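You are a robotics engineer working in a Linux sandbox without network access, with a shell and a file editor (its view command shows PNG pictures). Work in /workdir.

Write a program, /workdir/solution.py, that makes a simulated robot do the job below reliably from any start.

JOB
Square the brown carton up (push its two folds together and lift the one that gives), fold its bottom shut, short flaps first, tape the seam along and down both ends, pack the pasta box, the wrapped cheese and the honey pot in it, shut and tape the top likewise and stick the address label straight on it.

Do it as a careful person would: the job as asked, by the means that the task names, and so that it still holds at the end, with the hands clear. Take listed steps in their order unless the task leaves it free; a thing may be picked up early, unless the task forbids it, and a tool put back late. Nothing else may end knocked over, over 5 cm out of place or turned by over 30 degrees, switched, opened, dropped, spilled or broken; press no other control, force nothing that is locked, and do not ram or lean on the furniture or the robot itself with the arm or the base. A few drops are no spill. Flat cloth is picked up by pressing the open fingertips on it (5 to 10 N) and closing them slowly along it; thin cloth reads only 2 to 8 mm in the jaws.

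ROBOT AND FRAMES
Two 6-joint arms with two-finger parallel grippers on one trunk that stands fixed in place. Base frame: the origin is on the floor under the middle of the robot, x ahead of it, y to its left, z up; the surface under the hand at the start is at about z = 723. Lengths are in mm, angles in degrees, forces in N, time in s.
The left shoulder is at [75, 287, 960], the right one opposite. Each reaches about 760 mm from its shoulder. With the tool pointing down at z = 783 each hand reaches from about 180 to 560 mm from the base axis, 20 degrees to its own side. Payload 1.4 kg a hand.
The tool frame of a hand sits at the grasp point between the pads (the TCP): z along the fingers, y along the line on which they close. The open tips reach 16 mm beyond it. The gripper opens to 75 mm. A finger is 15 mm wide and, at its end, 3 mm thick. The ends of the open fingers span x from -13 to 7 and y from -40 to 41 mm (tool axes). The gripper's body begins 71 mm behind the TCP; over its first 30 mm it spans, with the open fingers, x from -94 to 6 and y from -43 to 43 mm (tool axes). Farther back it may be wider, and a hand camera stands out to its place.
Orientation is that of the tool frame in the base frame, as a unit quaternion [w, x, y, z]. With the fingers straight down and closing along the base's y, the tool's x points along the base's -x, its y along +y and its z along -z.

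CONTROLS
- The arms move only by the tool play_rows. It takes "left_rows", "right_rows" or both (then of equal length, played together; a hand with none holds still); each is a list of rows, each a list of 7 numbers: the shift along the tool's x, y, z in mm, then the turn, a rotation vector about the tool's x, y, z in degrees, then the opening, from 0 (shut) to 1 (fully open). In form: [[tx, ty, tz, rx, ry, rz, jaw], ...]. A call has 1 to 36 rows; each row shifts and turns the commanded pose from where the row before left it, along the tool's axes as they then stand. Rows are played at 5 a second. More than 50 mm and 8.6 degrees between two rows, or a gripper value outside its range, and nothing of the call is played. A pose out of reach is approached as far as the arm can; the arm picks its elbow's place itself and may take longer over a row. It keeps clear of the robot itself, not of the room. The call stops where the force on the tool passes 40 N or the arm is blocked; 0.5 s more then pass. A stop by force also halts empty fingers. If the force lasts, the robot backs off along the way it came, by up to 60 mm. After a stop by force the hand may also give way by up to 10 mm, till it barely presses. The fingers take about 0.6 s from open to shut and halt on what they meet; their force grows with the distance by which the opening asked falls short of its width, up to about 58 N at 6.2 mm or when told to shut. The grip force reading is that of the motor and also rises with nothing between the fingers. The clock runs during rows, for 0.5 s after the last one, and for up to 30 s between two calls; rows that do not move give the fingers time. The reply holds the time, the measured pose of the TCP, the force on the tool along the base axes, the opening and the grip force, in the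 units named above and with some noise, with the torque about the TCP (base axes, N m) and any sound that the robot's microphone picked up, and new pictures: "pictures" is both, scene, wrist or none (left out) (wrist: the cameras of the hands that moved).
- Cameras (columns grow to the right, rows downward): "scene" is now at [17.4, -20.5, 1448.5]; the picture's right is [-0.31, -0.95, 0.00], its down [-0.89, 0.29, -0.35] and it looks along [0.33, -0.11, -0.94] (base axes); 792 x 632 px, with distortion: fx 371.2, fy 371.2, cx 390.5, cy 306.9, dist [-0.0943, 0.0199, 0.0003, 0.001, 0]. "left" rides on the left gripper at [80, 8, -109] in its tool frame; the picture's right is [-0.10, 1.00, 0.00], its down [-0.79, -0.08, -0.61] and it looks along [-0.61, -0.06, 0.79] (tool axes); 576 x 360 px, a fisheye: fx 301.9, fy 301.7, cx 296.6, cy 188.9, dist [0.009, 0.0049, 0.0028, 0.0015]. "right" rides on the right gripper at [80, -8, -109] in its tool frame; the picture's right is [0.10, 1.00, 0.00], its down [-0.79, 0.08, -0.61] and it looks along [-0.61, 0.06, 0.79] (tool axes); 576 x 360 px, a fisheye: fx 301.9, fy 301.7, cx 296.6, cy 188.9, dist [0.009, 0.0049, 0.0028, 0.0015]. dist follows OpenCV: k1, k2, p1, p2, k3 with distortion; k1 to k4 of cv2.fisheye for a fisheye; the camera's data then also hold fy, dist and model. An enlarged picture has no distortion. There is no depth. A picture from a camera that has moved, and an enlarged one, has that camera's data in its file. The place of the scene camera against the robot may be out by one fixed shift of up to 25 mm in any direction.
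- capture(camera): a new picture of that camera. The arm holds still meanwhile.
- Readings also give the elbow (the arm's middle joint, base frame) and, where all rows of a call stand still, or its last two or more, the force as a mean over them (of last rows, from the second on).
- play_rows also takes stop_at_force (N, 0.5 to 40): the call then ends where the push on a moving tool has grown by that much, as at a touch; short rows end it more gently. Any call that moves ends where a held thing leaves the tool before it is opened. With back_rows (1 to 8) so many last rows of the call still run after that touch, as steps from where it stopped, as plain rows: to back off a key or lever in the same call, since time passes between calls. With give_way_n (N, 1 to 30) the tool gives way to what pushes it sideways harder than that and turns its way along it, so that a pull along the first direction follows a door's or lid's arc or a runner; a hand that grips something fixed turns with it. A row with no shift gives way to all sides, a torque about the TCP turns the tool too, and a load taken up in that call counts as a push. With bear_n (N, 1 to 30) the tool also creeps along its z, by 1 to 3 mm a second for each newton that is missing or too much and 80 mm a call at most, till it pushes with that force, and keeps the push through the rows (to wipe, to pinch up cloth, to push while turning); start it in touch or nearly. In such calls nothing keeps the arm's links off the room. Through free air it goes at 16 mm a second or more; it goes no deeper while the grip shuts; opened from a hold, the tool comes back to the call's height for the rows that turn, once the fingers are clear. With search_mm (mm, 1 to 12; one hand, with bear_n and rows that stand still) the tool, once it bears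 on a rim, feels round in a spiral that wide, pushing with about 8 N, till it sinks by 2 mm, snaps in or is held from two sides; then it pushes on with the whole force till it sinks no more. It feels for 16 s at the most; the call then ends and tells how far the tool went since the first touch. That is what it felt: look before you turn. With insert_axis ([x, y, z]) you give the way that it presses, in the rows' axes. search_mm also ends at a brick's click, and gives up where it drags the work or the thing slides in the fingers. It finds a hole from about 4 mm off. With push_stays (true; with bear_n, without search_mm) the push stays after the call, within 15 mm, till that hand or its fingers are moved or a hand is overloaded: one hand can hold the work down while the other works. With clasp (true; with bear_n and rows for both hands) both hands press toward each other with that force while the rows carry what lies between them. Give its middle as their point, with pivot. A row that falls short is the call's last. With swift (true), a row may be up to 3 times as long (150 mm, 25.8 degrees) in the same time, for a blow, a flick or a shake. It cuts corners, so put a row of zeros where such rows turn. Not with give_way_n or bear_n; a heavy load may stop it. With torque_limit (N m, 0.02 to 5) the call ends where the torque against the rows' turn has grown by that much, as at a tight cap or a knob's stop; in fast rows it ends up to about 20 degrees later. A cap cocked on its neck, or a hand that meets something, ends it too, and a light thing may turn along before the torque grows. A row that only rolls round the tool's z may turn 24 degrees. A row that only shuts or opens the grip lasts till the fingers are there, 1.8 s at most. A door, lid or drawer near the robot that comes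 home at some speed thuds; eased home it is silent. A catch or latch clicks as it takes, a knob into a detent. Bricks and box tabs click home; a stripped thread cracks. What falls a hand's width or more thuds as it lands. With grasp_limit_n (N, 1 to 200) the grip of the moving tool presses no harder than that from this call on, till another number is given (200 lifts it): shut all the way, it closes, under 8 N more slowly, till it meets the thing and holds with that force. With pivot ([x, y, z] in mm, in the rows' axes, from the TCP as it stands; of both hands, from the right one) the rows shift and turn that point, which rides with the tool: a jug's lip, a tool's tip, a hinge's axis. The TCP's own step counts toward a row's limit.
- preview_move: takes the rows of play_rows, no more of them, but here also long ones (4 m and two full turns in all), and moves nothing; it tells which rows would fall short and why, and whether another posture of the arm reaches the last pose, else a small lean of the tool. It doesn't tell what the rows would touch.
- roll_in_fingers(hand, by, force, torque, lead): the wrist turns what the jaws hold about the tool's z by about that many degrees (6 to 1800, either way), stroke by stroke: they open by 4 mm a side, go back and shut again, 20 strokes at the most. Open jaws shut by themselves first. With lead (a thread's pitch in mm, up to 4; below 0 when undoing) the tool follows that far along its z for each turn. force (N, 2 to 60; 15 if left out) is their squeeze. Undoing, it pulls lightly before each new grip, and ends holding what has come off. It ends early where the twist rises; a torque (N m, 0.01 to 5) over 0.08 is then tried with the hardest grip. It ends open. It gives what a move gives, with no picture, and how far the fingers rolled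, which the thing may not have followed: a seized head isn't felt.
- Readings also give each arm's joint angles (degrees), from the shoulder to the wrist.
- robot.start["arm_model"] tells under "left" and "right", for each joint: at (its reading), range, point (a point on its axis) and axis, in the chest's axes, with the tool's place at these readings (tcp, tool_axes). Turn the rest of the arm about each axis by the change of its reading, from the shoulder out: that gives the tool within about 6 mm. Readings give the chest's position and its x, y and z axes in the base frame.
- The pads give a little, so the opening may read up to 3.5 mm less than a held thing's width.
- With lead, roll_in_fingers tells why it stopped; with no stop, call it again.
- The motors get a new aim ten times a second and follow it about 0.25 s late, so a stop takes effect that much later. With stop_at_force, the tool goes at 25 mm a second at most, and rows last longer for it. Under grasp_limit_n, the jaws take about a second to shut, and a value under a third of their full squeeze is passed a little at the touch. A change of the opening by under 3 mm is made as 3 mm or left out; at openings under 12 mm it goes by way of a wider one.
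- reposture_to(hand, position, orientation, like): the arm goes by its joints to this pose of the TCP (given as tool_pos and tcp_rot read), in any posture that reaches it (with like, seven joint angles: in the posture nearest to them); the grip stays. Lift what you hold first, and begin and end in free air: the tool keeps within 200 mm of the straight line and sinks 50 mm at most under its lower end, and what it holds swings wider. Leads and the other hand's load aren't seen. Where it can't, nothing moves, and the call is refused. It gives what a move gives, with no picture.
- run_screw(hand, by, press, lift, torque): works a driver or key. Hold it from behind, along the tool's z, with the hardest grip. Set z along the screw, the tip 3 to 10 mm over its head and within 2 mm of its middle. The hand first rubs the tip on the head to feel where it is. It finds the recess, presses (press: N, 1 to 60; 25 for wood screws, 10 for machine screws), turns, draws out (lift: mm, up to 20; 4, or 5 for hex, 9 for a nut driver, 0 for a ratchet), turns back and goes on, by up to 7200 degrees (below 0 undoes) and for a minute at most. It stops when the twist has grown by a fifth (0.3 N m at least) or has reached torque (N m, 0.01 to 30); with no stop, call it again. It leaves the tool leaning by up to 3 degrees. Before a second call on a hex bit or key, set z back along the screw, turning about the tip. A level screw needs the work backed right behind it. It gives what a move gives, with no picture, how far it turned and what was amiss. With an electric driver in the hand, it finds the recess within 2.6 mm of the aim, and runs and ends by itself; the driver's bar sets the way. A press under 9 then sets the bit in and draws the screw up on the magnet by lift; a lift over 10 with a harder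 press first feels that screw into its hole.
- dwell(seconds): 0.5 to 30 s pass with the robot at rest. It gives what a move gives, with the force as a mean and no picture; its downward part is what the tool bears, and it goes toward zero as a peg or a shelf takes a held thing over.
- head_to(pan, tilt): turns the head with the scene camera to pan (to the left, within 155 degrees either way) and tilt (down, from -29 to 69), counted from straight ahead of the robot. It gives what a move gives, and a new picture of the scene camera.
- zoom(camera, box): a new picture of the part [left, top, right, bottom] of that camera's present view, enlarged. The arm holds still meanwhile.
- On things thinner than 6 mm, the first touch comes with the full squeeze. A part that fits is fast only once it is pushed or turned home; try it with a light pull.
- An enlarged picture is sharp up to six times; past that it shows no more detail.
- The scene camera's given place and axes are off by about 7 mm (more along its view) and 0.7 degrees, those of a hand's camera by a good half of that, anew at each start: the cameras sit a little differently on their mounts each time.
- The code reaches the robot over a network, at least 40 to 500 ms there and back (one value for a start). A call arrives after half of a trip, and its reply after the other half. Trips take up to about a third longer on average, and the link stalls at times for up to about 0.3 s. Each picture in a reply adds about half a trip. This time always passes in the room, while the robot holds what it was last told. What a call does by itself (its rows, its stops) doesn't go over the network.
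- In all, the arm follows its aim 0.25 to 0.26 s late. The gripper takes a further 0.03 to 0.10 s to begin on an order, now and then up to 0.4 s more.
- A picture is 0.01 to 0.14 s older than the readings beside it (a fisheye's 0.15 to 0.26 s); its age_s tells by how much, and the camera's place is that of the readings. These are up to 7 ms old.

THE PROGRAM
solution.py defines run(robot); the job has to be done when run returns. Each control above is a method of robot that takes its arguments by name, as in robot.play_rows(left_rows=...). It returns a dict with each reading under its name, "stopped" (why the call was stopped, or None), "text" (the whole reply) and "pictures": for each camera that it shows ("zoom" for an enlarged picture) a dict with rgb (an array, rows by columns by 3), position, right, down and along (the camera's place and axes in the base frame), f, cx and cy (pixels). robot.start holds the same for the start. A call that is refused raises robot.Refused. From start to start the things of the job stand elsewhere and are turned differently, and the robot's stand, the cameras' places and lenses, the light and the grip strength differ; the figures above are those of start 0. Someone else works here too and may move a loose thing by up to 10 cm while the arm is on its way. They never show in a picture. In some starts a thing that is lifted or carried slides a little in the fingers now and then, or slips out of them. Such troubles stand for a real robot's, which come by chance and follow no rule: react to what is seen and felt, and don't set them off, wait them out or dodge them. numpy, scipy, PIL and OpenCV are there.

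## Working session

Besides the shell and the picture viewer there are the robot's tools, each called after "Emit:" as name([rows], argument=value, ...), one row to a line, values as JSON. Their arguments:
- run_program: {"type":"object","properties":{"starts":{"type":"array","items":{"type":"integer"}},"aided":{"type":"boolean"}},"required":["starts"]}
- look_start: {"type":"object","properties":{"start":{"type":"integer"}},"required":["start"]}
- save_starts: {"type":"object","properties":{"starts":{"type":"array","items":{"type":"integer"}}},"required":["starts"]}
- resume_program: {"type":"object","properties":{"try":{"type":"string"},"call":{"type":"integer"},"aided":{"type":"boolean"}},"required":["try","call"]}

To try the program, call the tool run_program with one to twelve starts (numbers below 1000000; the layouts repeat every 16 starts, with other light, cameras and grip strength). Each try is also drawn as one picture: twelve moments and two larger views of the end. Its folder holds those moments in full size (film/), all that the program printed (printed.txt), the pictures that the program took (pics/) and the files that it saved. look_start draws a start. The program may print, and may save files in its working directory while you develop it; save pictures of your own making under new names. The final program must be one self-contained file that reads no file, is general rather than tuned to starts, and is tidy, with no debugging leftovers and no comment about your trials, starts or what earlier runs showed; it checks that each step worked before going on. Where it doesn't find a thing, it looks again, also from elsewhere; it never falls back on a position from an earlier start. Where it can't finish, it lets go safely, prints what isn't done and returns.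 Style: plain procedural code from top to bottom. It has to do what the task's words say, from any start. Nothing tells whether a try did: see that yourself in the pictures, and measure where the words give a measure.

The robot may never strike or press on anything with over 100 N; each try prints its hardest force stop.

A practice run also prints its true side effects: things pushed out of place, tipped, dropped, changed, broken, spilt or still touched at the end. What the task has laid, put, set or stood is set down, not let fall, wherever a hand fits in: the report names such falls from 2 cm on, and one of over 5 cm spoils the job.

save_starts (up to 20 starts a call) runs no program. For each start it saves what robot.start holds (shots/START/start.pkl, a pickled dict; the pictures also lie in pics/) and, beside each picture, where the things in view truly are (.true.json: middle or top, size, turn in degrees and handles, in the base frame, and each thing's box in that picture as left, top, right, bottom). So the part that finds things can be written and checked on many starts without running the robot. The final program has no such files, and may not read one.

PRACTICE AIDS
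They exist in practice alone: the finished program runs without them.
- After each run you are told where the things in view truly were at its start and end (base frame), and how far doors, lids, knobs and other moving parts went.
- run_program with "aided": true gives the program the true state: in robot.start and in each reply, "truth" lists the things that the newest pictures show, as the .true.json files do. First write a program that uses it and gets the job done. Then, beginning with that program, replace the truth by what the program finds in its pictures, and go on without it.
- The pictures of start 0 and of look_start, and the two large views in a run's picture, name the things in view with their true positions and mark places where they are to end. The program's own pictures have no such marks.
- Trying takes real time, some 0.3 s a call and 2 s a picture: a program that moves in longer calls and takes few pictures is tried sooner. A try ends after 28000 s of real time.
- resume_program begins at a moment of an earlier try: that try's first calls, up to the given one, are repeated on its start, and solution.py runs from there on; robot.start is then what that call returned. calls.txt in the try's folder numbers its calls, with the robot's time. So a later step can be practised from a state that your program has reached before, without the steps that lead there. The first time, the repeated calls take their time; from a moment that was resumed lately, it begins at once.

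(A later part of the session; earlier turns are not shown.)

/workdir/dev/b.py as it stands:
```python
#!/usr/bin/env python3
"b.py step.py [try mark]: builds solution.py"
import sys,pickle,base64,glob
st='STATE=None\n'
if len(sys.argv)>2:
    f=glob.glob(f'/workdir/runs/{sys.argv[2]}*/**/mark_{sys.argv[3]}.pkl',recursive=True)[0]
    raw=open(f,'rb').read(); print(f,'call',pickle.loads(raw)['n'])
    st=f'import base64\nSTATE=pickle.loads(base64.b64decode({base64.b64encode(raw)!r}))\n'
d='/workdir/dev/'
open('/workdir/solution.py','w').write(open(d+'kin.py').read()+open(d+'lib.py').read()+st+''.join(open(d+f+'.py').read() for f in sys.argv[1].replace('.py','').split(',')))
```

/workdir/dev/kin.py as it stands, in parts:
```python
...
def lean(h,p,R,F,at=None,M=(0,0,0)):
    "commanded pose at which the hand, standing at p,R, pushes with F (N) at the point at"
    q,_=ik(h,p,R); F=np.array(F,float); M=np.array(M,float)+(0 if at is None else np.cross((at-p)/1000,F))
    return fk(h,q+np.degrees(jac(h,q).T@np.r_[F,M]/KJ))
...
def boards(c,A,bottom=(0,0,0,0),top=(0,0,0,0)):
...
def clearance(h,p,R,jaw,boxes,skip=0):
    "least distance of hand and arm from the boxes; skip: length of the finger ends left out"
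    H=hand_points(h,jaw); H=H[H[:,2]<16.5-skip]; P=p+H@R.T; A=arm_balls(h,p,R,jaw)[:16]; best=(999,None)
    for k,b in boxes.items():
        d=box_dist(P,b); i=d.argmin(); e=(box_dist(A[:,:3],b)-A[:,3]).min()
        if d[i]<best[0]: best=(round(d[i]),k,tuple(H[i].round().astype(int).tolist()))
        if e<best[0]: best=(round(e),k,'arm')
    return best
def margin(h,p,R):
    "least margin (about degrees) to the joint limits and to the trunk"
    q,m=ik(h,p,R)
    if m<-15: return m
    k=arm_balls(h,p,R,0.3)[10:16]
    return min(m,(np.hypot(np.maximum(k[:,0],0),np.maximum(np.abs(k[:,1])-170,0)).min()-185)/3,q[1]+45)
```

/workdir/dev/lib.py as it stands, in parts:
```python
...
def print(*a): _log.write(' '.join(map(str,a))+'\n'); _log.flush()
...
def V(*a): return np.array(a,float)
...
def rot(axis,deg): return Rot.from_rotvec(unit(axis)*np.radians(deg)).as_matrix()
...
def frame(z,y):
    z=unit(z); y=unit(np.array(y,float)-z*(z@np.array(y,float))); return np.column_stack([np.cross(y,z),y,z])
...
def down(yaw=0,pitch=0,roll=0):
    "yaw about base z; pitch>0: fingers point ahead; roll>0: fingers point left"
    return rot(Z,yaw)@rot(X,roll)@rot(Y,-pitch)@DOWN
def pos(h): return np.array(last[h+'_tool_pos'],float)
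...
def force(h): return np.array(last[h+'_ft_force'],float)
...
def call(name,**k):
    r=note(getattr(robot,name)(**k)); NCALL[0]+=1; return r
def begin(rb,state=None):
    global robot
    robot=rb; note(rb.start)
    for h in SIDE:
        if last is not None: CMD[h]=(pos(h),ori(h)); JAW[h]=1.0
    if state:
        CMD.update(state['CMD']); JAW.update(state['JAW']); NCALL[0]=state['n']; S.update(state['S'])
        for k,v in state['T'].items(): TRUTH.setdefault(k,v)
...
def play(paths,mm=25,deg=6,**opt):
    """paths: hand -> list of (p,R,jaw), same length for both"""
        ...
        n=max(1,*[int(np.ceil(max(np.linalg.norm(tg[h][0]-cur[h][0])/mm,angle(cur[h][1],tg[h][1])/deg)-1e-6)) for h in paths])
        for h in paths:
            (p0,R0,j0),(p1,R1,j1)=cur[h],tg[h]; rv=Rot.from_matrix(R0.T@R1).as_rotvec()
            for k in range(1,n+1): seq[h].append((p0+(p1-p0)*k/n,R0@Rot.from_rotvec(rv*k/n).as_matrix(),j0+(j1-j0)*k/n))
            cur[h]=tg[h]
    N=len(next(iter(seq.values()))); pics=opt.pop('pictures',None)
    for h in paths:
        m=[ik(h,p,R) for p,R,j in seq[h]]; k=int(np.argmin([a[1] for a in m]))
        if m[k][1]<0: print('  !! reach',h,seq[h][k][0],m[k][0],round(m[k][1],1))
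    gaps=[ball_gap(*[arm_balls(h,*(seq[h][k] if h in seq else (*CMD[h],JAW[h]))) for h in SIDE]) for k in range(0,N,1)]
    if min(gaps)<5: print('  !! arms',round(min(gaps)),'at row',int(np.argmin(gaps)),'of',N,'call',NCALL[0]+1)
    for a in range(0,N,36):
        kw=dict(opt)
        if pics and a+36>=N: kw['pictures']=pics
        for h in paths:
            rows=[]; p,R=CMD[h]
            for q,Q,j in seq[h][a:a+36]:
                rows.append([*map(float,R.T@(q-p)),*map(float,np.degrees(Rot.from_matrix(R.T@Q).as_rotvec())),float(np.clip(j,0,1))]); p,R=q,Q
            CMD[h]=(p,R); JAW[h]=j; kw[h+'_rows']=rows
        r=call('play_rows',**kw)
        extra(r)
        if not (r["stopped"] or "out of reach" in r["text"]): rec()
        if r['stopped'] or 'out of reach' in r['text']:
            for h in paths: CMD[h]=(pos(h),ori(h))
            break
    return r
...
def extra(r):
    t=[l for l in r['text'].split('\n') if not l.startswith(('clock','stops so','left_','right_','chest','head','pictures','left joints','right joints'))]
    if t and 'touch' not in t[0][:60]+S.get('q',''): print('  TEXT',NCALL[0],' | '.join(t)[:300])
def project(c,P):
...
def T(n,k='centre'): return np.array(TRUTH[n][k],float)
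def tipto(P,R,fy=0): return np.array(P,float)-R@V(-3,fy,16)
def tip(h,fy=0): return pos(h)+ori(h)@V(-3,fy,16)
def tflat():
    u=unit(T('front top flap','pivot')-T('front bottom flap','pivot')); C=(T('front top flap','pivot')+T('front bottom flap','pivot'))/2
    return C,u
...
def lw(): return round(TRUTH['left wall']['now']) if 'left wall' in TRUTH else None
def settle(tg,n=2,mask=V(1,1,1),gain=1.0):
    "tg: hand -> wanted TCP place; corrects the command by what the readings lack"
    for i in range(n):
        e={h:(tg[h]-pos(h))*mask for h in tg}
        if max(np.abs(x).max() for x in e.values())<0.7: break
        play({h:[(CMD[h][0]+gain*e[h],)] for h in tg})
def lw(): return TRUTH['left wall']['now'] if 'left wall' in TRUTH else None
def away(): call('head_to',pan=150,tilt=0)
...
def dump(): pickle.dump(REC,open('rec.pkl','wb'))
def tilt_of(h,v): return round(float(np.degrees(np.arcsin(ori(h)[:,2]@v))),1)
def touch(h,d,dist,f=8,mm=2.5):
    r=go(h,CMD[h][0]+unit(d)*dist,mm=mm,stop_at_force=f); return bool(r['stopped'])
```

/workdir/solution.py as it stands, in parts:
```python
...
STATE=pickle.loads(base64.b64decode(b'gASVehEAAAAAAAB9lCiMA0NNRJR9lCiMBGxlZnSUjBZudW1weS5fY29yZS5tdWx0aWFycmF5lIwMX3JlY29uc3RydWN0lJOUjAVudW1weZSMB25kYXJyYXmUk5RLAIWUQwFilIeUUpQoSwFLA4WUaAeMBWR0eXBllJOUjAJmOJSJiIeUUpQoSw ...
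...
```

```bash
cd /workdir; python3 - <<'E'
s=open('dev/lib.py').read()
s=s.replace("""        if r['stopped'] or 'out of reach' in r['text']:
""","""        if 'out of reach' in r['text'] and not S.get('lax'): raise Abort('reach')
        if r['stopped'] or 'out of reach' in r['text']:
""")
s=s.replace("""        if m[k][1]<0: print('  !! reach',h,seq[h][k][0],m[k][0],round(m[k][1],1))""","""        if m[k][1]<-1: print('  !! reach',h,seq[h][k][0],m[k][0],round(m[k][1],1))""")
s=s.replace("'touch' not in t[0][:60]+S.get('q','')","'as much as was asked' not in t[0]")
s+='''
class Abort(Exception): pass
def run(rb):
    begin(rb,STATE)
    try: main()
    except Abort as e: print('ABORT',e,NCALL[0])
    dump(); away()
'''
open('dev/lib.py','w').write(s)
E
cat > dev/t19.py <<'E'
def main():
    call('head_to',pan=0,tilt=60)
    C,u=tflat(); v=np.cross(Z,u); C[2]=723; yaw=np.degrees(np.arctan2(u[1],u[0]))
    RL,RR=down(yaw,0,-25),down(yaw,0,15)
    def L(a,z): return (tipto(C+v*a+Z*z-u*10,RL),RL,0)
    def Rr(a,z): return (tipto(C+v*a+Z*z-u*10,RR,-37.5),RR,1)
    rt=lambda:tip('right',-37.5)-C
    hi=lambda w:(w[0]+Z*90,rot(v,-20)@w[1],w[2])
    play({'left':[hi(L(132,25)),L(132,25),L(132,12)],'right':[hi(Rr(-292,25)),Rr(-292,25),Rr(-292,12)]})
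    touch('left',-Z,30); touch('right',-Z,30); zl,zr=tip('left')[2]-723,rt()[2]; al=(tip('left')-C)@v
    print('touch %.1f %.1f'%(zl,zr))
    def st(k): print(k,'l %.1f %.1f r %.1f %.1f'%((tip('left')-C)@v,tip('left')[2]-723-zl,rt()@v,rt()[2]-zr),'tilt',tilt_of('left',v),tilt_of('right',v),'F %.0f %.0f'%(force('left')@v,force('right')@v),'ang',lw(),((tflat()[0]-C)@np.column_stack([u,v,Z])),T('back wall')[2])
    def push(F,a,z,**k):
        p,R,j=Rr(a,z); pl=L(al,zl)[0]
        return play({'right':[(*lean('right',p,R,v*F,C+v*a+Z*z),j)],'left':[(*lean('left',pl,RL,-v*F*0.8-Z*(5+F*0.3),C+v*al),0)]},**k)
    a=-272
    for hgt in (5,7,8.5,10,11.5):
        push(0,a-(7 if hgt>5 else 20),zr+hgt+2,mm=8); settle({'right':Rr(a-7,zr+hgt)[0]},3,Z); dz=CMD['right'][0][2]-pos('right')[2]
        push(7,a+(0 if hgt>5 else 8),zr+hgt+dz*0.5,mm=5); st(f'h{hgt}'); a=rt()@v
        r=push(29,a+5,zr+hgt+dz,mm=8); st('  F')
        if abs(force('right')@v)<12 and lw()<4: raise Abort('lost')
        if r['stopped']: continue
        push(29,a+5,zr+hgt+dz+22,mm=5); st('  up')
        if lw()>4: break
        push(10,a,zr+hgt+dz,mm=8)
E
python3 dev/b.py t19
```

```text
(no output)
```

Emit:
run_program(starts=[12], aided=true)

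```text
start 12: the program ran to its end; ended at 21 s after 10 calls; force stops 0; side effects: parcel is still touched; parcel right is still touched; parcel back is still touched; picture: runs/036_start12/film.png
truly, at the start (base frame, mm): brown carton middle [450.0, 67.0, 725.0], turned -87.0 degrees; pasta box middle [507.0, 426.0, 750.0], turned 89.0 degrees; brown carton inside top [406.0, 65.0, 806.0], turned -87.0 degrees; wrapped cheese middle [390.0, 324.0, 740.0], turned -136.0 degrees; honey pot middle [480.0, -476.0, 751.0], turned -87.0 degrees; address label middle [664.0, 313.0, 795.0], turned -95.0 degrees; brown carton left bottom flap middle [361.0, 102.0, 731.0], turned to 0.0 degrees (shut 90.0, open 0.0); brown carton left wall middle [448.0, 107.0, 731.0], turned to 2.0 degrees (shut 90.0, open 0.0); brown carton front bottom flap middle [359.0, 62.0, 725.0], turned to 0.0 degrees (shut 90.0, open 0.0); brown carton back bottom flap middle [368.0, -97.0, 734.0], turned to 0.0 degrees (shut 90.0, open 0.0); brown carton left top flap middle [535.0, 112.0, 731.0], turned to 0.0 degrees (shut 90.0, open 0.0); brown carton back wall middle [459.0, -92.0, 734.0], turned to 178.0 degrees (shut 90.0, open 0.0); brown carton front top flap middle [541.0, 72.0, 725.0], turned to 0.0 degrees (shut 90.0, open 0.0); brown carton back top flap middle [550.0, -88.0, 734.0], turned to 0.0 degrees (shut 90.0, open 0.0); label feeder middle [689.0, 310.0, 757.0], turned -95.0 degrees; red tape gun middle [489.0, -322.0, 749.0], turned 0.0 degrees
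truly, at the end (base frame, mm): brown carton middle [451.0, 79.0, 725.0], turned -86.0 degrees; pasta box middle [507.0, 426.0, 750.0], turned 89.0 degrees; brown carton inside top [407.0, 75.0, 806.0], turned -86.0 degrees; wrapped cheese middle [390.0, 324.0, 740.0], turned -136.0 degrees; honey pot middle [480.0, -476.0, 751.0], turned -87.0 degrees; address label middle [664.0, 313.0, 795.0], turned -95.0 degrees; brown carton right wall middle [466.0, -120.0, 739.0], turned to 10.1 degrees (shut 90.0, open 0.0); brown carton left wall middle [448.0, 120.0, 743.0], turned to 10.1 degrees (shut 90.0, open 0.0); brown carton back wall middle [463.0, -78.0, 757.0], turned to 169.9 degrees (shut 90.0, open 0.0); brown carton right bottom flap middle [379.0, -126.0, 739.0], turned to -0.0 degrees (shut 90.0, open 0.0); brown carton left bottom flap middle [361.0, 113.0, 743.0], turned to 0.0 degrees (shut 90.0, open 0.0); brown carton right top flap middle [554.0, -113.0, 739.0], turned to -0.0 degrees (shut 90.0, open 0.0); brown carton back bottom flap middle [372.0, -85.0, 757.0], turned to 0.0 degrees (shut 90.0, open 0.0); brown carton left top flap middle [535.0, 127.0, 743.0], turned to 0.0 degrees (shut 90.0, open 0.0); brown carton back top flap middle [554.0, -71.0, 757.0], turned to 0.0 degrees (shut 90.0, open 0.0); brown carton front bottom flap middle [360.0, 72.0, 725.0], turned to 0.1 degrees (shut 90.0, open 0.0)
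truly, parts that move: brown carton left bottom flap turns from 90 (shut) to 0 (open) degrees: 0 at the start, 0 to 0 on the way, 0 at the end; brown carton left wall turns from 90 (shut) to 0 (open) degrees: 2 at the start, 2 to 10.1 on the way, 10.1 at the end; brown carton front bottom flap turns from 90 (shut) to 0 (open) degrees: 0 at the start, 0 to 0.1 on the way, 0.1 at the end; brown carton back bottom flap turns from 90 (shut) to 0 (open) degrees: 0 at the start, 0 to 0 on the way, 0 at the end; brown carton left top flap turns from 90 (shut) to 0 (open) degrees: 0 at the start, 0 to 0 on the way, 0 at the end; brown carton back wall turns from 90 (shut) to 0 (open) degrees: 178 at the start, 169.9 to 178 on the way, 169.9 at the end; brown carton front top flap turns from 90 (shut) to 0 (open) degrees: 0 at the start, 0 to 0 on the way, 0 at the end; brown carton back top flap turns from 90 (shut) to 0 (open) degrees: 0 at the start, 0 to 0 on the way, 0 at the end
```

```bash
cd /workdir; head -c 3000 runs/036*/log.txt
```

```text
touch 3.1 0.6
h5 l 130.1 -1.1 r -262.1 7.4 tilt -25.1 15.6 F 4 -8 ang 2.0 [-0.3 11.   2. ] 734.0
  F l 125.6 -1.4 r -252.9 11.4 tilt -25.9 16.4 F 21 -30 ang 3.0 [ 1.7 11.4  2. ] 737.0
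  up l 125.7 -1.4 r -251.1 30.7 tilt -25.9 16.3 F 20 -30 ang 9.9 [ 1.7 11.4  2. ] 756.0
```

```bash
cd /workdir
cat > dev/su.py <<'E'
def stand_path(c,yaw0,end,yaw1,off=-30,psi=15,pitch=32,shear=0):
    "c: middle of the lying tube; yaw0: heading of its axis; end: middle of where it is to stand"
    def pose(t,bend,yaw,mid,g,up=0,loose=0):
        A=rot(Z,yaw)@rot(Y,t); o=V(mid[0],mid[1],723+131*np.sin(np.radians(t))+84*np.cos(np.radians(t))+up)
        P=V(-51,off+shear*(1-t/90),82)+rot(Y,bend)@V(-45,0,0)
        R=A@rot(Y,bend+loose)@frame(rot(Z,psi)@X,-Z)
        return (o+A@P-R@V(-1,-g/2,16),R,g/75)
    a=rot(Z,yaw0)@X; d0=90-pitch
    def rolled(t): return c+a*(131-153.5*np.cos(np.radians(t+32.7))*1.014)
    W=[pose(0,0,yaw0,c,50,40,d0),pose(0,0,yaw0,c,50,4,d0),pose(0,0,yaw0,c,35,2,d0)]
    for k in (1,2,3,4):
        t=6*k; b=(d0-24)*k/4; loose=d0-t-b; W.append(pose(t,b,yaw0,rolled(t),35*np.sin(np.radians(loose))+(3 if k<4 else 0),0,loose))
    m=rolled(24); W2=[]
    for t in (36,48,58,68,78,90):
        f=(t-24)/66; g=np.clip((t-40)/50,0,1)
        W2.append(pose(t,max(0,d0-t),yaw0+(yaw1-yaw0)*g,m+(end-m)*min(1,2*f),0,18*min(1,g*3)))
    return W,W2,pose(90,0,yaw1,end,0,0)
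E
cat > dev/s7.py <<'E'
exec(open('off.py').read()); exec(open('su.py').read())
for c,y0,end,y1 in (((452,25),0,(450,0),-90),((430,-60),20,(450,-60),-75),((500,60),-25,(450,0),-90)):
    c=V(*c,807); W,W2,F=stand_path(c,y0,V(*end,0),y1)
    print([round(margin('right',p,R)) for p,R,j in W+W2+[F]]); print([tuple(p.round().astype(int).tolist()) for p,R,j in W+W2+[F]])
    B=boards(c,rot(Z,y0)); print([clearance('right',*w,B) for w in W[:3]])
E
cd dev; python3 s7.py
```

```text
[4, 5, 7, 13, 20, 29, 39, 38, 29, 17, -1, -2, 16, 20]
[(327, -10, 929), (327, -10, 893), (333, -10, 895), (356, -10, 924), (384, -10, 953), (416, -10, 978), (452, -10, 1000), (455, -19, 1015), (449, -26, 1029), (440, -35, 1034), (445, -49, 1028), (438, -66, 1012), (415, -82, 983), (415, -82, 965)]
[(12, 'bB', (7, 25, 16)), (1, 'bB', (7, -25, 16)), (-1, 'bB', (7, -18, 16))]
[-1, 0, 2, 7, 14, 23, 34, 36, 36, 38, 21, 13, 20, 24]
[(324, -136, 929), (324, -136, 893), (330, -134, 895), (352, -126, 924), (378, -116, 953), (408, -105, 978), (442, -93, 1000), (453, -92, 1015), (454, -91, 1029), (452, -97, 1034), (460, -108, 1028), (457, -127, 1012), (437, -148, 983), (437, -148, 965)]
[(12, 'bB', (7, 25, 16)), (1, 'bB', (7, -25, 16)), (-1, 'bB', (7, -18, 16))]
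[23, 25, 26, 24, 17, 9, 1, 9, 7, -1, -13, -5, 16, 20]
[(372, 81, 929), (372, 81, 893), (377, 78, 895), (398, 69, 924), (423, 57, 953), (452, 44, 978), (486, 28, 1000), (471, 5, 1015), (450, -15, 1029), (431, -31, 1034), (436, -47, 1028), (432, -64, 1012), (415, -82, 983), (415, -82, 965)]
[(12, 'bB', (7, 25, 16)), (1, 'bB', (7, -25, 16)), (-1, 'bB', (7, -18, 16))]
```

```bash
cd /workdir; ls; ls dev
```

```text
dev
pics
runs
shots
solution.py
start0
summ.py
b.py
cl.py
fitk.py
gunlib.py
kin.py
lib.py
m.py
off.py
s1.py
s2.py
s3.py
s4.py
s5.py
s6.py
s7.py
su.py
t1.py
t10.py
t11.py
t12.py
t13.py
t14.py
t15.py
t16.py
t17.py
t18.py
t19.py
t2.py
t20.py
t3.py
t4.py
t5.py
t6.py
t7.py
t8.py
t9.py
```

```bash
cd /workdir/dev; cat lib.py; cat kin.py
```

```text
import cv2, pickle, json
np.set_printoptions(precision=1,suppress=True,linewidth=200)
_log=open('log.txt','w')
def print(*a): _log.write(' '.join(map(str,a))+'\n'); _log.flush()
robot=None; last=None; CMD={}; JAW={}; NCALL=[0]; S={}
X,Y,Z=np.eye(3)
def V(*a): return np.array(a,float)
def unit(v): v=np.array(v,float); return v/np.linalg.norm(v)
def rot(axis,deg): return Rot.from_rotvec(unit(axis)*np.radians(deg)).as_matrix()
def quat_R(q): return Rot.from_quat([q[1],q[2],q[3],q[0]]).as_matrix()
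def frame(z,y):
    z=unit(z); y=unit(np.array(y,float)-z*(z@np.array(y,float))); return np.column_stack([np.cross(y,z),y,z])
DOWN=frame(-Z,Y)
def down(yaw=0,pitch=0,roll=0):
    "yaw about base z; pitch>0: fingers point ahead; roll>0: fingers point left"
    return rot(Z,yaw)@rot(X,roll)@rot(Y,-pitch)@DOWN
def pos(h): return np.array(last[h+'_tool_pos'],float)
def ori(h): return quat_R(last[h+'_tcp_rot'])
def force(h): return np.array(last[h+'_ft_force'],float)
def gap(h): return last[h+'_finger_gap']
TRUTH={}
def note(r):
    global last
    if 'left_tool_pos' in r: last=r
    for e in r.get('truth') or []: TRUTH[e['name'].replace('brown carton ','')]=e
    return r
def call(name,**k):
    r=note(getattr(robot,name)(**k)); NCALL[0]+=1; return r
def begin(rb,state=None):
    global robot
    robot=rb; note(rb.start)
    for h in SIDE:
        if last is not None: CMD[h]=(pos(h),ori(h)); JAW[h]=1.0
    if state:
        CMD.update(state['CMD']); JAW.update(state['JAW']); NCALL[0]=state['n']; S.update(state['S'])
        for k,v in state['T'].items(): TRUTH.setdefault(k,v)
def mark(name):
    call('dwell',seconds=0.5)
    pickle.dump(dict(CMD=CMD,JAW=JAW,n=NCALL[0],S=S,T=TRUTH),open(f'mark_{name}.pkl','wb')); print('MARK',name,NCALL[0])
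def angle(A,B): return np.degrees(np.linalg.norm(Rot.from_matrix(A.T@B).as_rotvec()))
def play(paths,mm=25,deg=6,**opt):
    """paths: hand -> list of (p,R,jaw), same length for both"""
    cur={h:(*CMD[h],JAW[h]) for h in paths}; seq={h:[] for h in paths}
    for i in range(len(next(iter(paths.values())))):
        tg={}
        for h in paths:
            w=list(paths[h][i])+[None,None,None]
            tg[h]=tuple(cur[h][k] if w[k] is None else (np.array(w[k],float) if k<2 else w[k]) for k in range(3))
        n=max(1,*[int(np.ceil(max(np.linalg.norm(tg[h][0]-cur[h][0])/mm,angle(cur[h][1],tg[h][1])/deg)-1e-6)) for h in paths])
        for h in paths:
            (p0,R0,j0),(p1,R1,j1)=cur[h],tg[h]; rv=Rot.from_matrix(R0.T@R1).as_rotvec()
            for k in range(1,n+1): seq[h].append((p0+(p1-p0)*k/n,R0@Rot.from_rotvec(rv*k/n).as_matrix(),j0+(j1-j0)*k/n))
            cur[h]=tg[h]
    N=len(next(iter(seq.values()))); pics=opt.pop('pictures',None)
    for h in paths:
        m=[ik(h,p,R) for p,R,j in seq[h]]; k=int(np.argmin([a[1] for a in m]))
        if m[k][1]<-1: print('  !! reach',h,seq[h][k][0],m[k][0],round(m[k][1],1))
    gaps=[ball_gap(*[arm_balls(h,*(seq[h][k] if h in seq else (*CMD[h],JAW[h]))) for h in SIDE]) for k in range(0,N,1)]
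    if min(gaps)<5: print('  !! arms',round(min(gaps)),'at row',int(np.argmin(gaps)),'of',N,'call',NCALL[0]+1)
    for a in range(0,N,36):
        kw=dict(opt)
        if pics and a+36>=N: kw['pictures']=pics
        for h in paths:
            rows=[]; p,R=CMD[h]
            for q,Q,j in seq[h][a:a+36]:
                rows.append([*map(float,R.T@(q-p)),*map(float,np.degrees(Rot.from_matrix(R.T@Q).as_rotvec())),float(np.clip(j,0,1))]); p,R=q,Q
            CMD[h]=(p,R); JAW[h]=j; kw[h+'_rows']=rows
        r=call('play_rows',**kw)
        extra(r)
        if not (r["stopped"] or "out of reach" in r["text"]): rec()
        if 'out of reach' in r['text'] and not S.get('lax'): raise Abort('reach')
        if r['stopped'] or 'out of reach' in r['text']:
            for h in paths: CMD[h]=(pos(h),ori(h))
            break
    return r
def go(h,p=None,R=None,jaw=None,**k): return play({h:[(p,R,jaw)]},**k)
def show(tag,*hs):
    for h in hs or SIDE:
        print(f'{tag} #{NCALL[0]} {h[0]} p',pos(h),'d',pos(h)-CMD[h][0],'dR',np.degrees(Rot.from_matrix(ori(h)@CMD[h][1].T).as_rotvec()),'F',force(h),'gap',gap(h))
def extra(r):
    t=[l for l in r['text'].split('\n') if not l.startswith(('clock','stops so','left_','right_','chest','head','pictures','left joints','right joints'))]
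    if t and 'as much as was asked' not in t[0]: print('  TEXT',NCALL[0],' | '.join(t)[:300])
def project(c,P):
    d=np.array(P,float)-c['position']; x,y,z=d@c['right'],d@c['down'],d@c['along']; k=c.get('dist')
    if c.get('model')=='fisheye':
        r=np.hypot(x,y)+1e-9; t=np.arctan2(r,z); t2=t*t; s=t*(1+t2*(k[0]+t2*(k[1]+t2*(k[2]+t2*k[3]))))/r; x,y=x*s,y*s
    else:
        x,y=x/z,y/z
        if k is not None and len(k):
            r2=x*x+y*y; s=1+r2*(k[0]+r2*(k[1]+r2*k[4])); x,y=x*s+2*k[2]*x*y+k[3]*(r2+2*x*x),y*s+k[2]*(r2+2*y*y)+2*k[3]*x*y
    return np.stack([c['cx']+c['f']*x,c['cy']+c.get('fy',c['f'])*y],-1)
def snap(cam): return call('capture',camera=cam)['pictures'][cam]
def zoom_at(cam,c,P,half):
    u,v=project(c,P); H,W=c['rgb'].shape[:2]; w=min(half*c['f']/np.linalg.norm(P-c['position']),W/2-1); hh=w*H/W
    u=np.clip(u,w,W-w); v=np.clip(v,hh,H-hh)
    return call('zoom',camera=cam,box=[int(u-w),int(v-hh),int(u+w),int(v+hh)])['pictures']['zoom']
def keep(name,c): cv2.imwrite(name+'.png',c['rgb'][:,:,::-1])
def camera_pose(h,target,direction,dist,up=Z):
    "tool pose that puts the hand camera at dist from target, looking along direction"
    s=SIDE[h]; a=unit(direction); d=unit(-np.array(up,float)+a*(a@np.array(up,float))); r=np.cross(d,a)
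    C=np.column_stack([[-0.10*s,0.995,0],[-0.787,-0.08*s,-0.612],[-0.609,-0.061*s,0.791]]); u,_,vt=np.linalg.svd(C); C=u@vt
    R=np.column_stack([r,d,a])@C.T
    return np.array(target,float)-a*dist-R@V(80,8*s,-109),R
def flaps():
    g=lambda k:f"{TRUTH[k]['now']:.0f}" if k in TRUTH else '?'
    print('   wall',lw(),'| B lrfb',*[g(f'{a} bottom flap') for a in('left','right','front','back')],'| T',*[g(f'{a} top flap') for a in('left','right','front','back')])
def T(n,k='centre'): return np.array(TRUTH[n][k],float)
def tipto(P,R,fy=0): return np.array(P,float)-R@V(-3,fy,16)
def tip(h,fy=0): return pos(h)+ori(h)@V(-3,fy,16)
def tflat():
    u=unit(T('front top flap','pivot')-T('front bottom flap','pivot')); C=(T('front top flap','pivot')+T('front bottom flap','pivot'))/2
    return C,u
def walls():
    return {k.replace('bottom','B').replace('top','T').replace(' flap',''):round(e['now']) for k,e in TRUTH.items() if 'now' in e}
def lw(): return round(TRUTH['left wall']['now']) if 'left wall' in TRUTH else None
def settle(tg,n=2,mask=V(1,1,1),gain=1.0):
    "tg: hand -> wanted TCP place; corrects the command by what the readings lack"
    for i in range(n):
        e={h:(tg[h]-pos(h))*mask for h in tg}
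        if max(np.abs(x).max() for x in e.values())<0.7: break
        play({h:[(CMD[h][0]+gain*e[h],)] for h in tg})
def lw(): return TRUTH['left wall']['now'] if 'left wall' in TRUTH else None
def away(): call('head_to',pan=150,tilt=0)
REC=[]
def rec():
    for h in SIDE: REC.append((h,CMD[h],last[h+'_joint angles'],pos(h),ori(h),force(h),last[h+'_wrist_torque']))
def dump(): pickle.dump(REC,open('rec.pkl','wb'))
def tilt_of(h,v): return round(float(np.degrees(np.arcsin(ori(h)[:,2]@v))),1)
def touch(h,d,dist,f=8,mm=2.5):
    r=go(h,CMD[h][0]+unit(d)*dist,mm=mm,stop_at_force=f); return bool(r['stopped'])

class Abort(Exception): pass
def run(rb):
    begin(rb,STATE)
    try: main()
    except Abort as e: print('ABORT',e,NCALL[0])
    dump(); away()
import numpy as np
from scipy.spatial.transform import Rotation as Rot
SIDE={'left':1,'right':-1}
LO=np.array([-148,-88,2,-88,2,-118.]); HI=np.array([173,118,175,88,178,118.])
L1,L2,L3,L4,OFFX,BEND=264.0,252.2,74.0,166.6,44.0,13.76
def ik(h,p,R):
    """joint angles (deg) of the usual posture, and their least margin to the limits"""
    s=SIDE[h]; w=p+R@np.array([-OFFX,0,-L4])-np.array([60,300*s,960.])
    az=np.arctan2(w[1],w[0]); r=np.hypot(w[0],w[1])-20
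    er=np.array([np.cos(az),np.sin(az),0]); n=np.array([-np.sin(az),np.cos(az),0]); z=R[:,2]
    pitch=np.arctan2(z@er,z[2])
    if pitch<-np.pi/4: pitch+=2*np.pi
    q5=np.degrees(np.arccos(np.clip(z@n,-1,1)))
    a5=-np.cos(pitch)*er+np.sin(pitch)*np.array([0,0,1.])
    q6=np.degrees(np.arctan2(a5@R[:,1],-(a5@R[:,0])))
    r4,z4=r-L3*np.sin(pitch),w[2]-L3*np.cos(pitch); d=np.hypot(r4,z4)
    c=(d*d-L1*L1-L2*L2)/(2*L1*L2); over=max(0,d-L1-L2)
    b=np.arccos(np.clip(c,-1,1))
    q2=np.degrees(np.arctan2(r4,z4)-np.arctan2(L2*np.sin(b),L1+L2*np.cos(b))); q3=np.degrees(b)+BEND
    q=np.array([-s*np.degrees(az),q2,q3,np.degrees(pitch)-q2-q3,90+s*(90-q5),-s*q6])
    return q,min((q-LO).min(),(HI-q).min(),(L1+L2-d)/2)
def arm_balls(h,p,R,jaw=1.0):
    """spheres (x,y,z,r) covering hand and arm"""
    q,_=ik(h,p,R); s=SIDE[h]; az=np.radians(-s*q[0]); er=np.array([np.cos(az),np.sin(az),0]); up=np.array([0,0,1.])
    d=lambda a:np.sin(np.radians(a))*er+np.cos(np.radians(a))*up
    sh=np.array([60,300*s,960.])+20*er; el=sh+L1*d(q[1]); j4=el+L2*d(q[1]+q[2]-BEND); pitch=q[1]+q[2]+q[3]; w=j4+L3*d(pitch); a5=d(pitch-90)
    kn=el+60*d(q[1]+q[2]-90)
    B=[[*(sh+(el-sh)*t),42] for t in np.linspace(0.3,1,5)]+[[*(kn+(j4-kn)*t),36] for t in np.linspace(0,1,7)]
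    B+=[[*j4,45],[*((j4+w)/2+a5*35),38],[*(w+a5*50),38],[*w,36]]
    g=jaw*37.5; H=[(-44,0,-135,31),(85,8*s,-122,19),(45,4*s,-128,7),(10,2*s,-130,7),(-78,0,-110,18)]
    H+=[(x,y,-86,20) for x in(-76,-44,-12) for y in(-25,25)]
    for k in(-1,1):
        H+=[(-1,k*(g+1.5),10,6),(-4,k*(g+3),-4,8),(-4,k*(g+6),-22,10),(-22,k*(g+6),-28,10),(-6,k*(g+10),-44,13),(-36,k*(g+10),-46,13),(-6,k*(g+13),-62,14),(-42,k*(g+13),-64,14),(-80,k*(g+13),-66,14)]
    H=np.array(H,float)
    return np.vstack([B,np.column_stack([p+H[:,:3]@R.T,H[:,3]])])
def ball_gap(A,B): return (np.linalg.norm(A[:,None,:3]-B[None,:,:3],axis=2)-A[:,None,3]-B[None,:,3]).min()
def fk(h,q):
    s=SIDE[h]; az=np.radians(-s*q[0]); er=np.array([np.cos(az),np.sin(az),0]); up=np.array([0,0,1.]); n=np.cross(up,er)
    d=lambda a:np.sin(np.radians(a))*er+np.cos(np.radians(a))*up
    pitch=q[1]+q[2]+q[3]; w=np.array([60,300*s,960.])+20*er+L1*d(q[1])+L2*d(q[1]+q[2]-BEND)+L3*d(pitch); a5=d(pitch-90)
    q5=np.radians(90-s*(q[4]-90)); q6=np.radians(-s*q[5]); z=np.sin(q5)*d(pitch)+np.cos(q5)*n
    x=-a5*np.cos(q6)+np.cross(z,-a5)*np.sin(q6)
    return w+OFFX*x+L4*z,np.column_stack([x,np.cross(z,x),z])
def jac(h,q):
    "6x6: TCP shift (m) and turn (rad) per radian of each joint"
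    p,R=fk(h,q); J=np.zeros((6,6))
    for i in range(6):
        p1,R1=fk(h,q+0.01*np.eye(6)[i]); J[:,i]=np.r_[(p1-p)/1000,Rot.from_matrix(R1@R.T).as_rotvec()]/np.radians(0.01)
    return J
KJ=np.array([300,200,210,12.5,12.9,9.7])
def lean(h,p,R,F,at=None,M=(0,0,0)):
    "commanded pose at which the hand, standing at p,R, pushes with F (N) at the point at"
    q,_=ik(h,p,R); F=np.array(F,float); M=np.array(M,float)+(0 if at is None else np.cross((at-p)/1000,F))
    return fk(h,q+np.degrees(jac(h,q).T@np.r_[F,M]/KJ))
def hand_points(h,jaw):
    prof=np.array([(16,-9,7,3),(0,-17,7,6),(-25,-36,8,12),(-45,-60,8,21),(-62,-94,8,27),(-71,-94,8,27)],float)[::-1]; g=jaw*37.5; P=[]
    for z in (16,11,6,0,-8,-16,-25,-35,-45,-53,-62,-71):
        a,b,t=[np.interp(z,prof[:,0],prof[:,k]) for k in (1,2,3)]
        P+=[(x,k*(g+y),z) for k in(-1,1) for y in(0,t) for x in np.linspace(a,b,int((b-a)/12)+2)]
    P+=[(x,y,z) for x in np.linspace(-94,6,8) for y in np.linspace(-43,43,7) for z in(-71,-86,-101)]
    P+=[(-44+30*np.cos(a),30*np.sin(a),z) for a in np.arange(0,6.28,0.52) for z in range(-110,-201,-15)]
    P+=[(85+x,8*SIDE[h]+y,-122+z) for x in(-15,15) for y in(-15,15) for z in(-15,15)]+[(x,4*SIDE[h],-128) for x in range(-10,75,12)]
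    return np.array(P,float)
def box_dist(P,box):
    c,A,half=box; d=np.abs((P-c)@A)-half
    return np.linalg.norm(np.maximum(d,0),axis=1)+np.minimum(d.max(1),0)
def boards(c,A,bottom=(0,0,0,0),top=(0,0,0,0)):
    "A: columns = axis bottom->top, toward the left wall, toward the back wall; flap angles l,r,f,b"
    a,l,n=A.T; B={}
    for k,(nm,o,t,w,d) in enumerate((('l',l,n,80,122),('r',-l,n,80,122),('f',-n,l,120,82),('b',n,l,120,82))):
        B[nm]=(c+o*d,np.column_stack([a,t,o]),np.array([51,w,1.5]))
        for e,ang,tag in ((-1,bottom[k],'B'),(1,top[k],'T')):
            r=np.radians(ang); f=e*a*np.cos(r)-o*np.sin(r); hinge=c+o*d+e*a*(47 if k<2 else 51)
            B[nm+tag]=(hinge+f*40,np.column_stack([f,t,np.cross(f,t)]),np.array([40,w-4,1.5]))
    return B
def clearance(h,p,R,jaw,boxes,skip=0):
    "least distance of hand and arm from the boxes; skip: length of the finger ends left out"
    H=hand_points(h,jaw); H=H[H[:,2]<16.5-skip]; P=p+H@R.T; A=arm_balls(h,p,R,jaw)[:16]; best=(999,None)
    for k,b in boxes.items():
        d=box_dist(P,b); i=d.argmin(); e=(box_dist(A[:,:3],b)-A[:,3]).min()
        if d[i]<best[0]: best=(round(d[i]),k,tuple(H[i].round().astype(int).tolist()))
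        if e<best[0]: best=(round(e),k,'arm')
    return best
def margin(h,p,R):
    "least margin (about degrees) to the joint limits and to the trunk"
    q,m=ik(h,p,R)
    if m<-15: return m
    k=arm_balls(h,p,R,0.3)[10:16]
    return min(m,(np.hypot(np.maximum(k[:,0],0),np.maximum(np.abs(k[:,1])-170,0)).min()-185)/3,q[1]+45)
```

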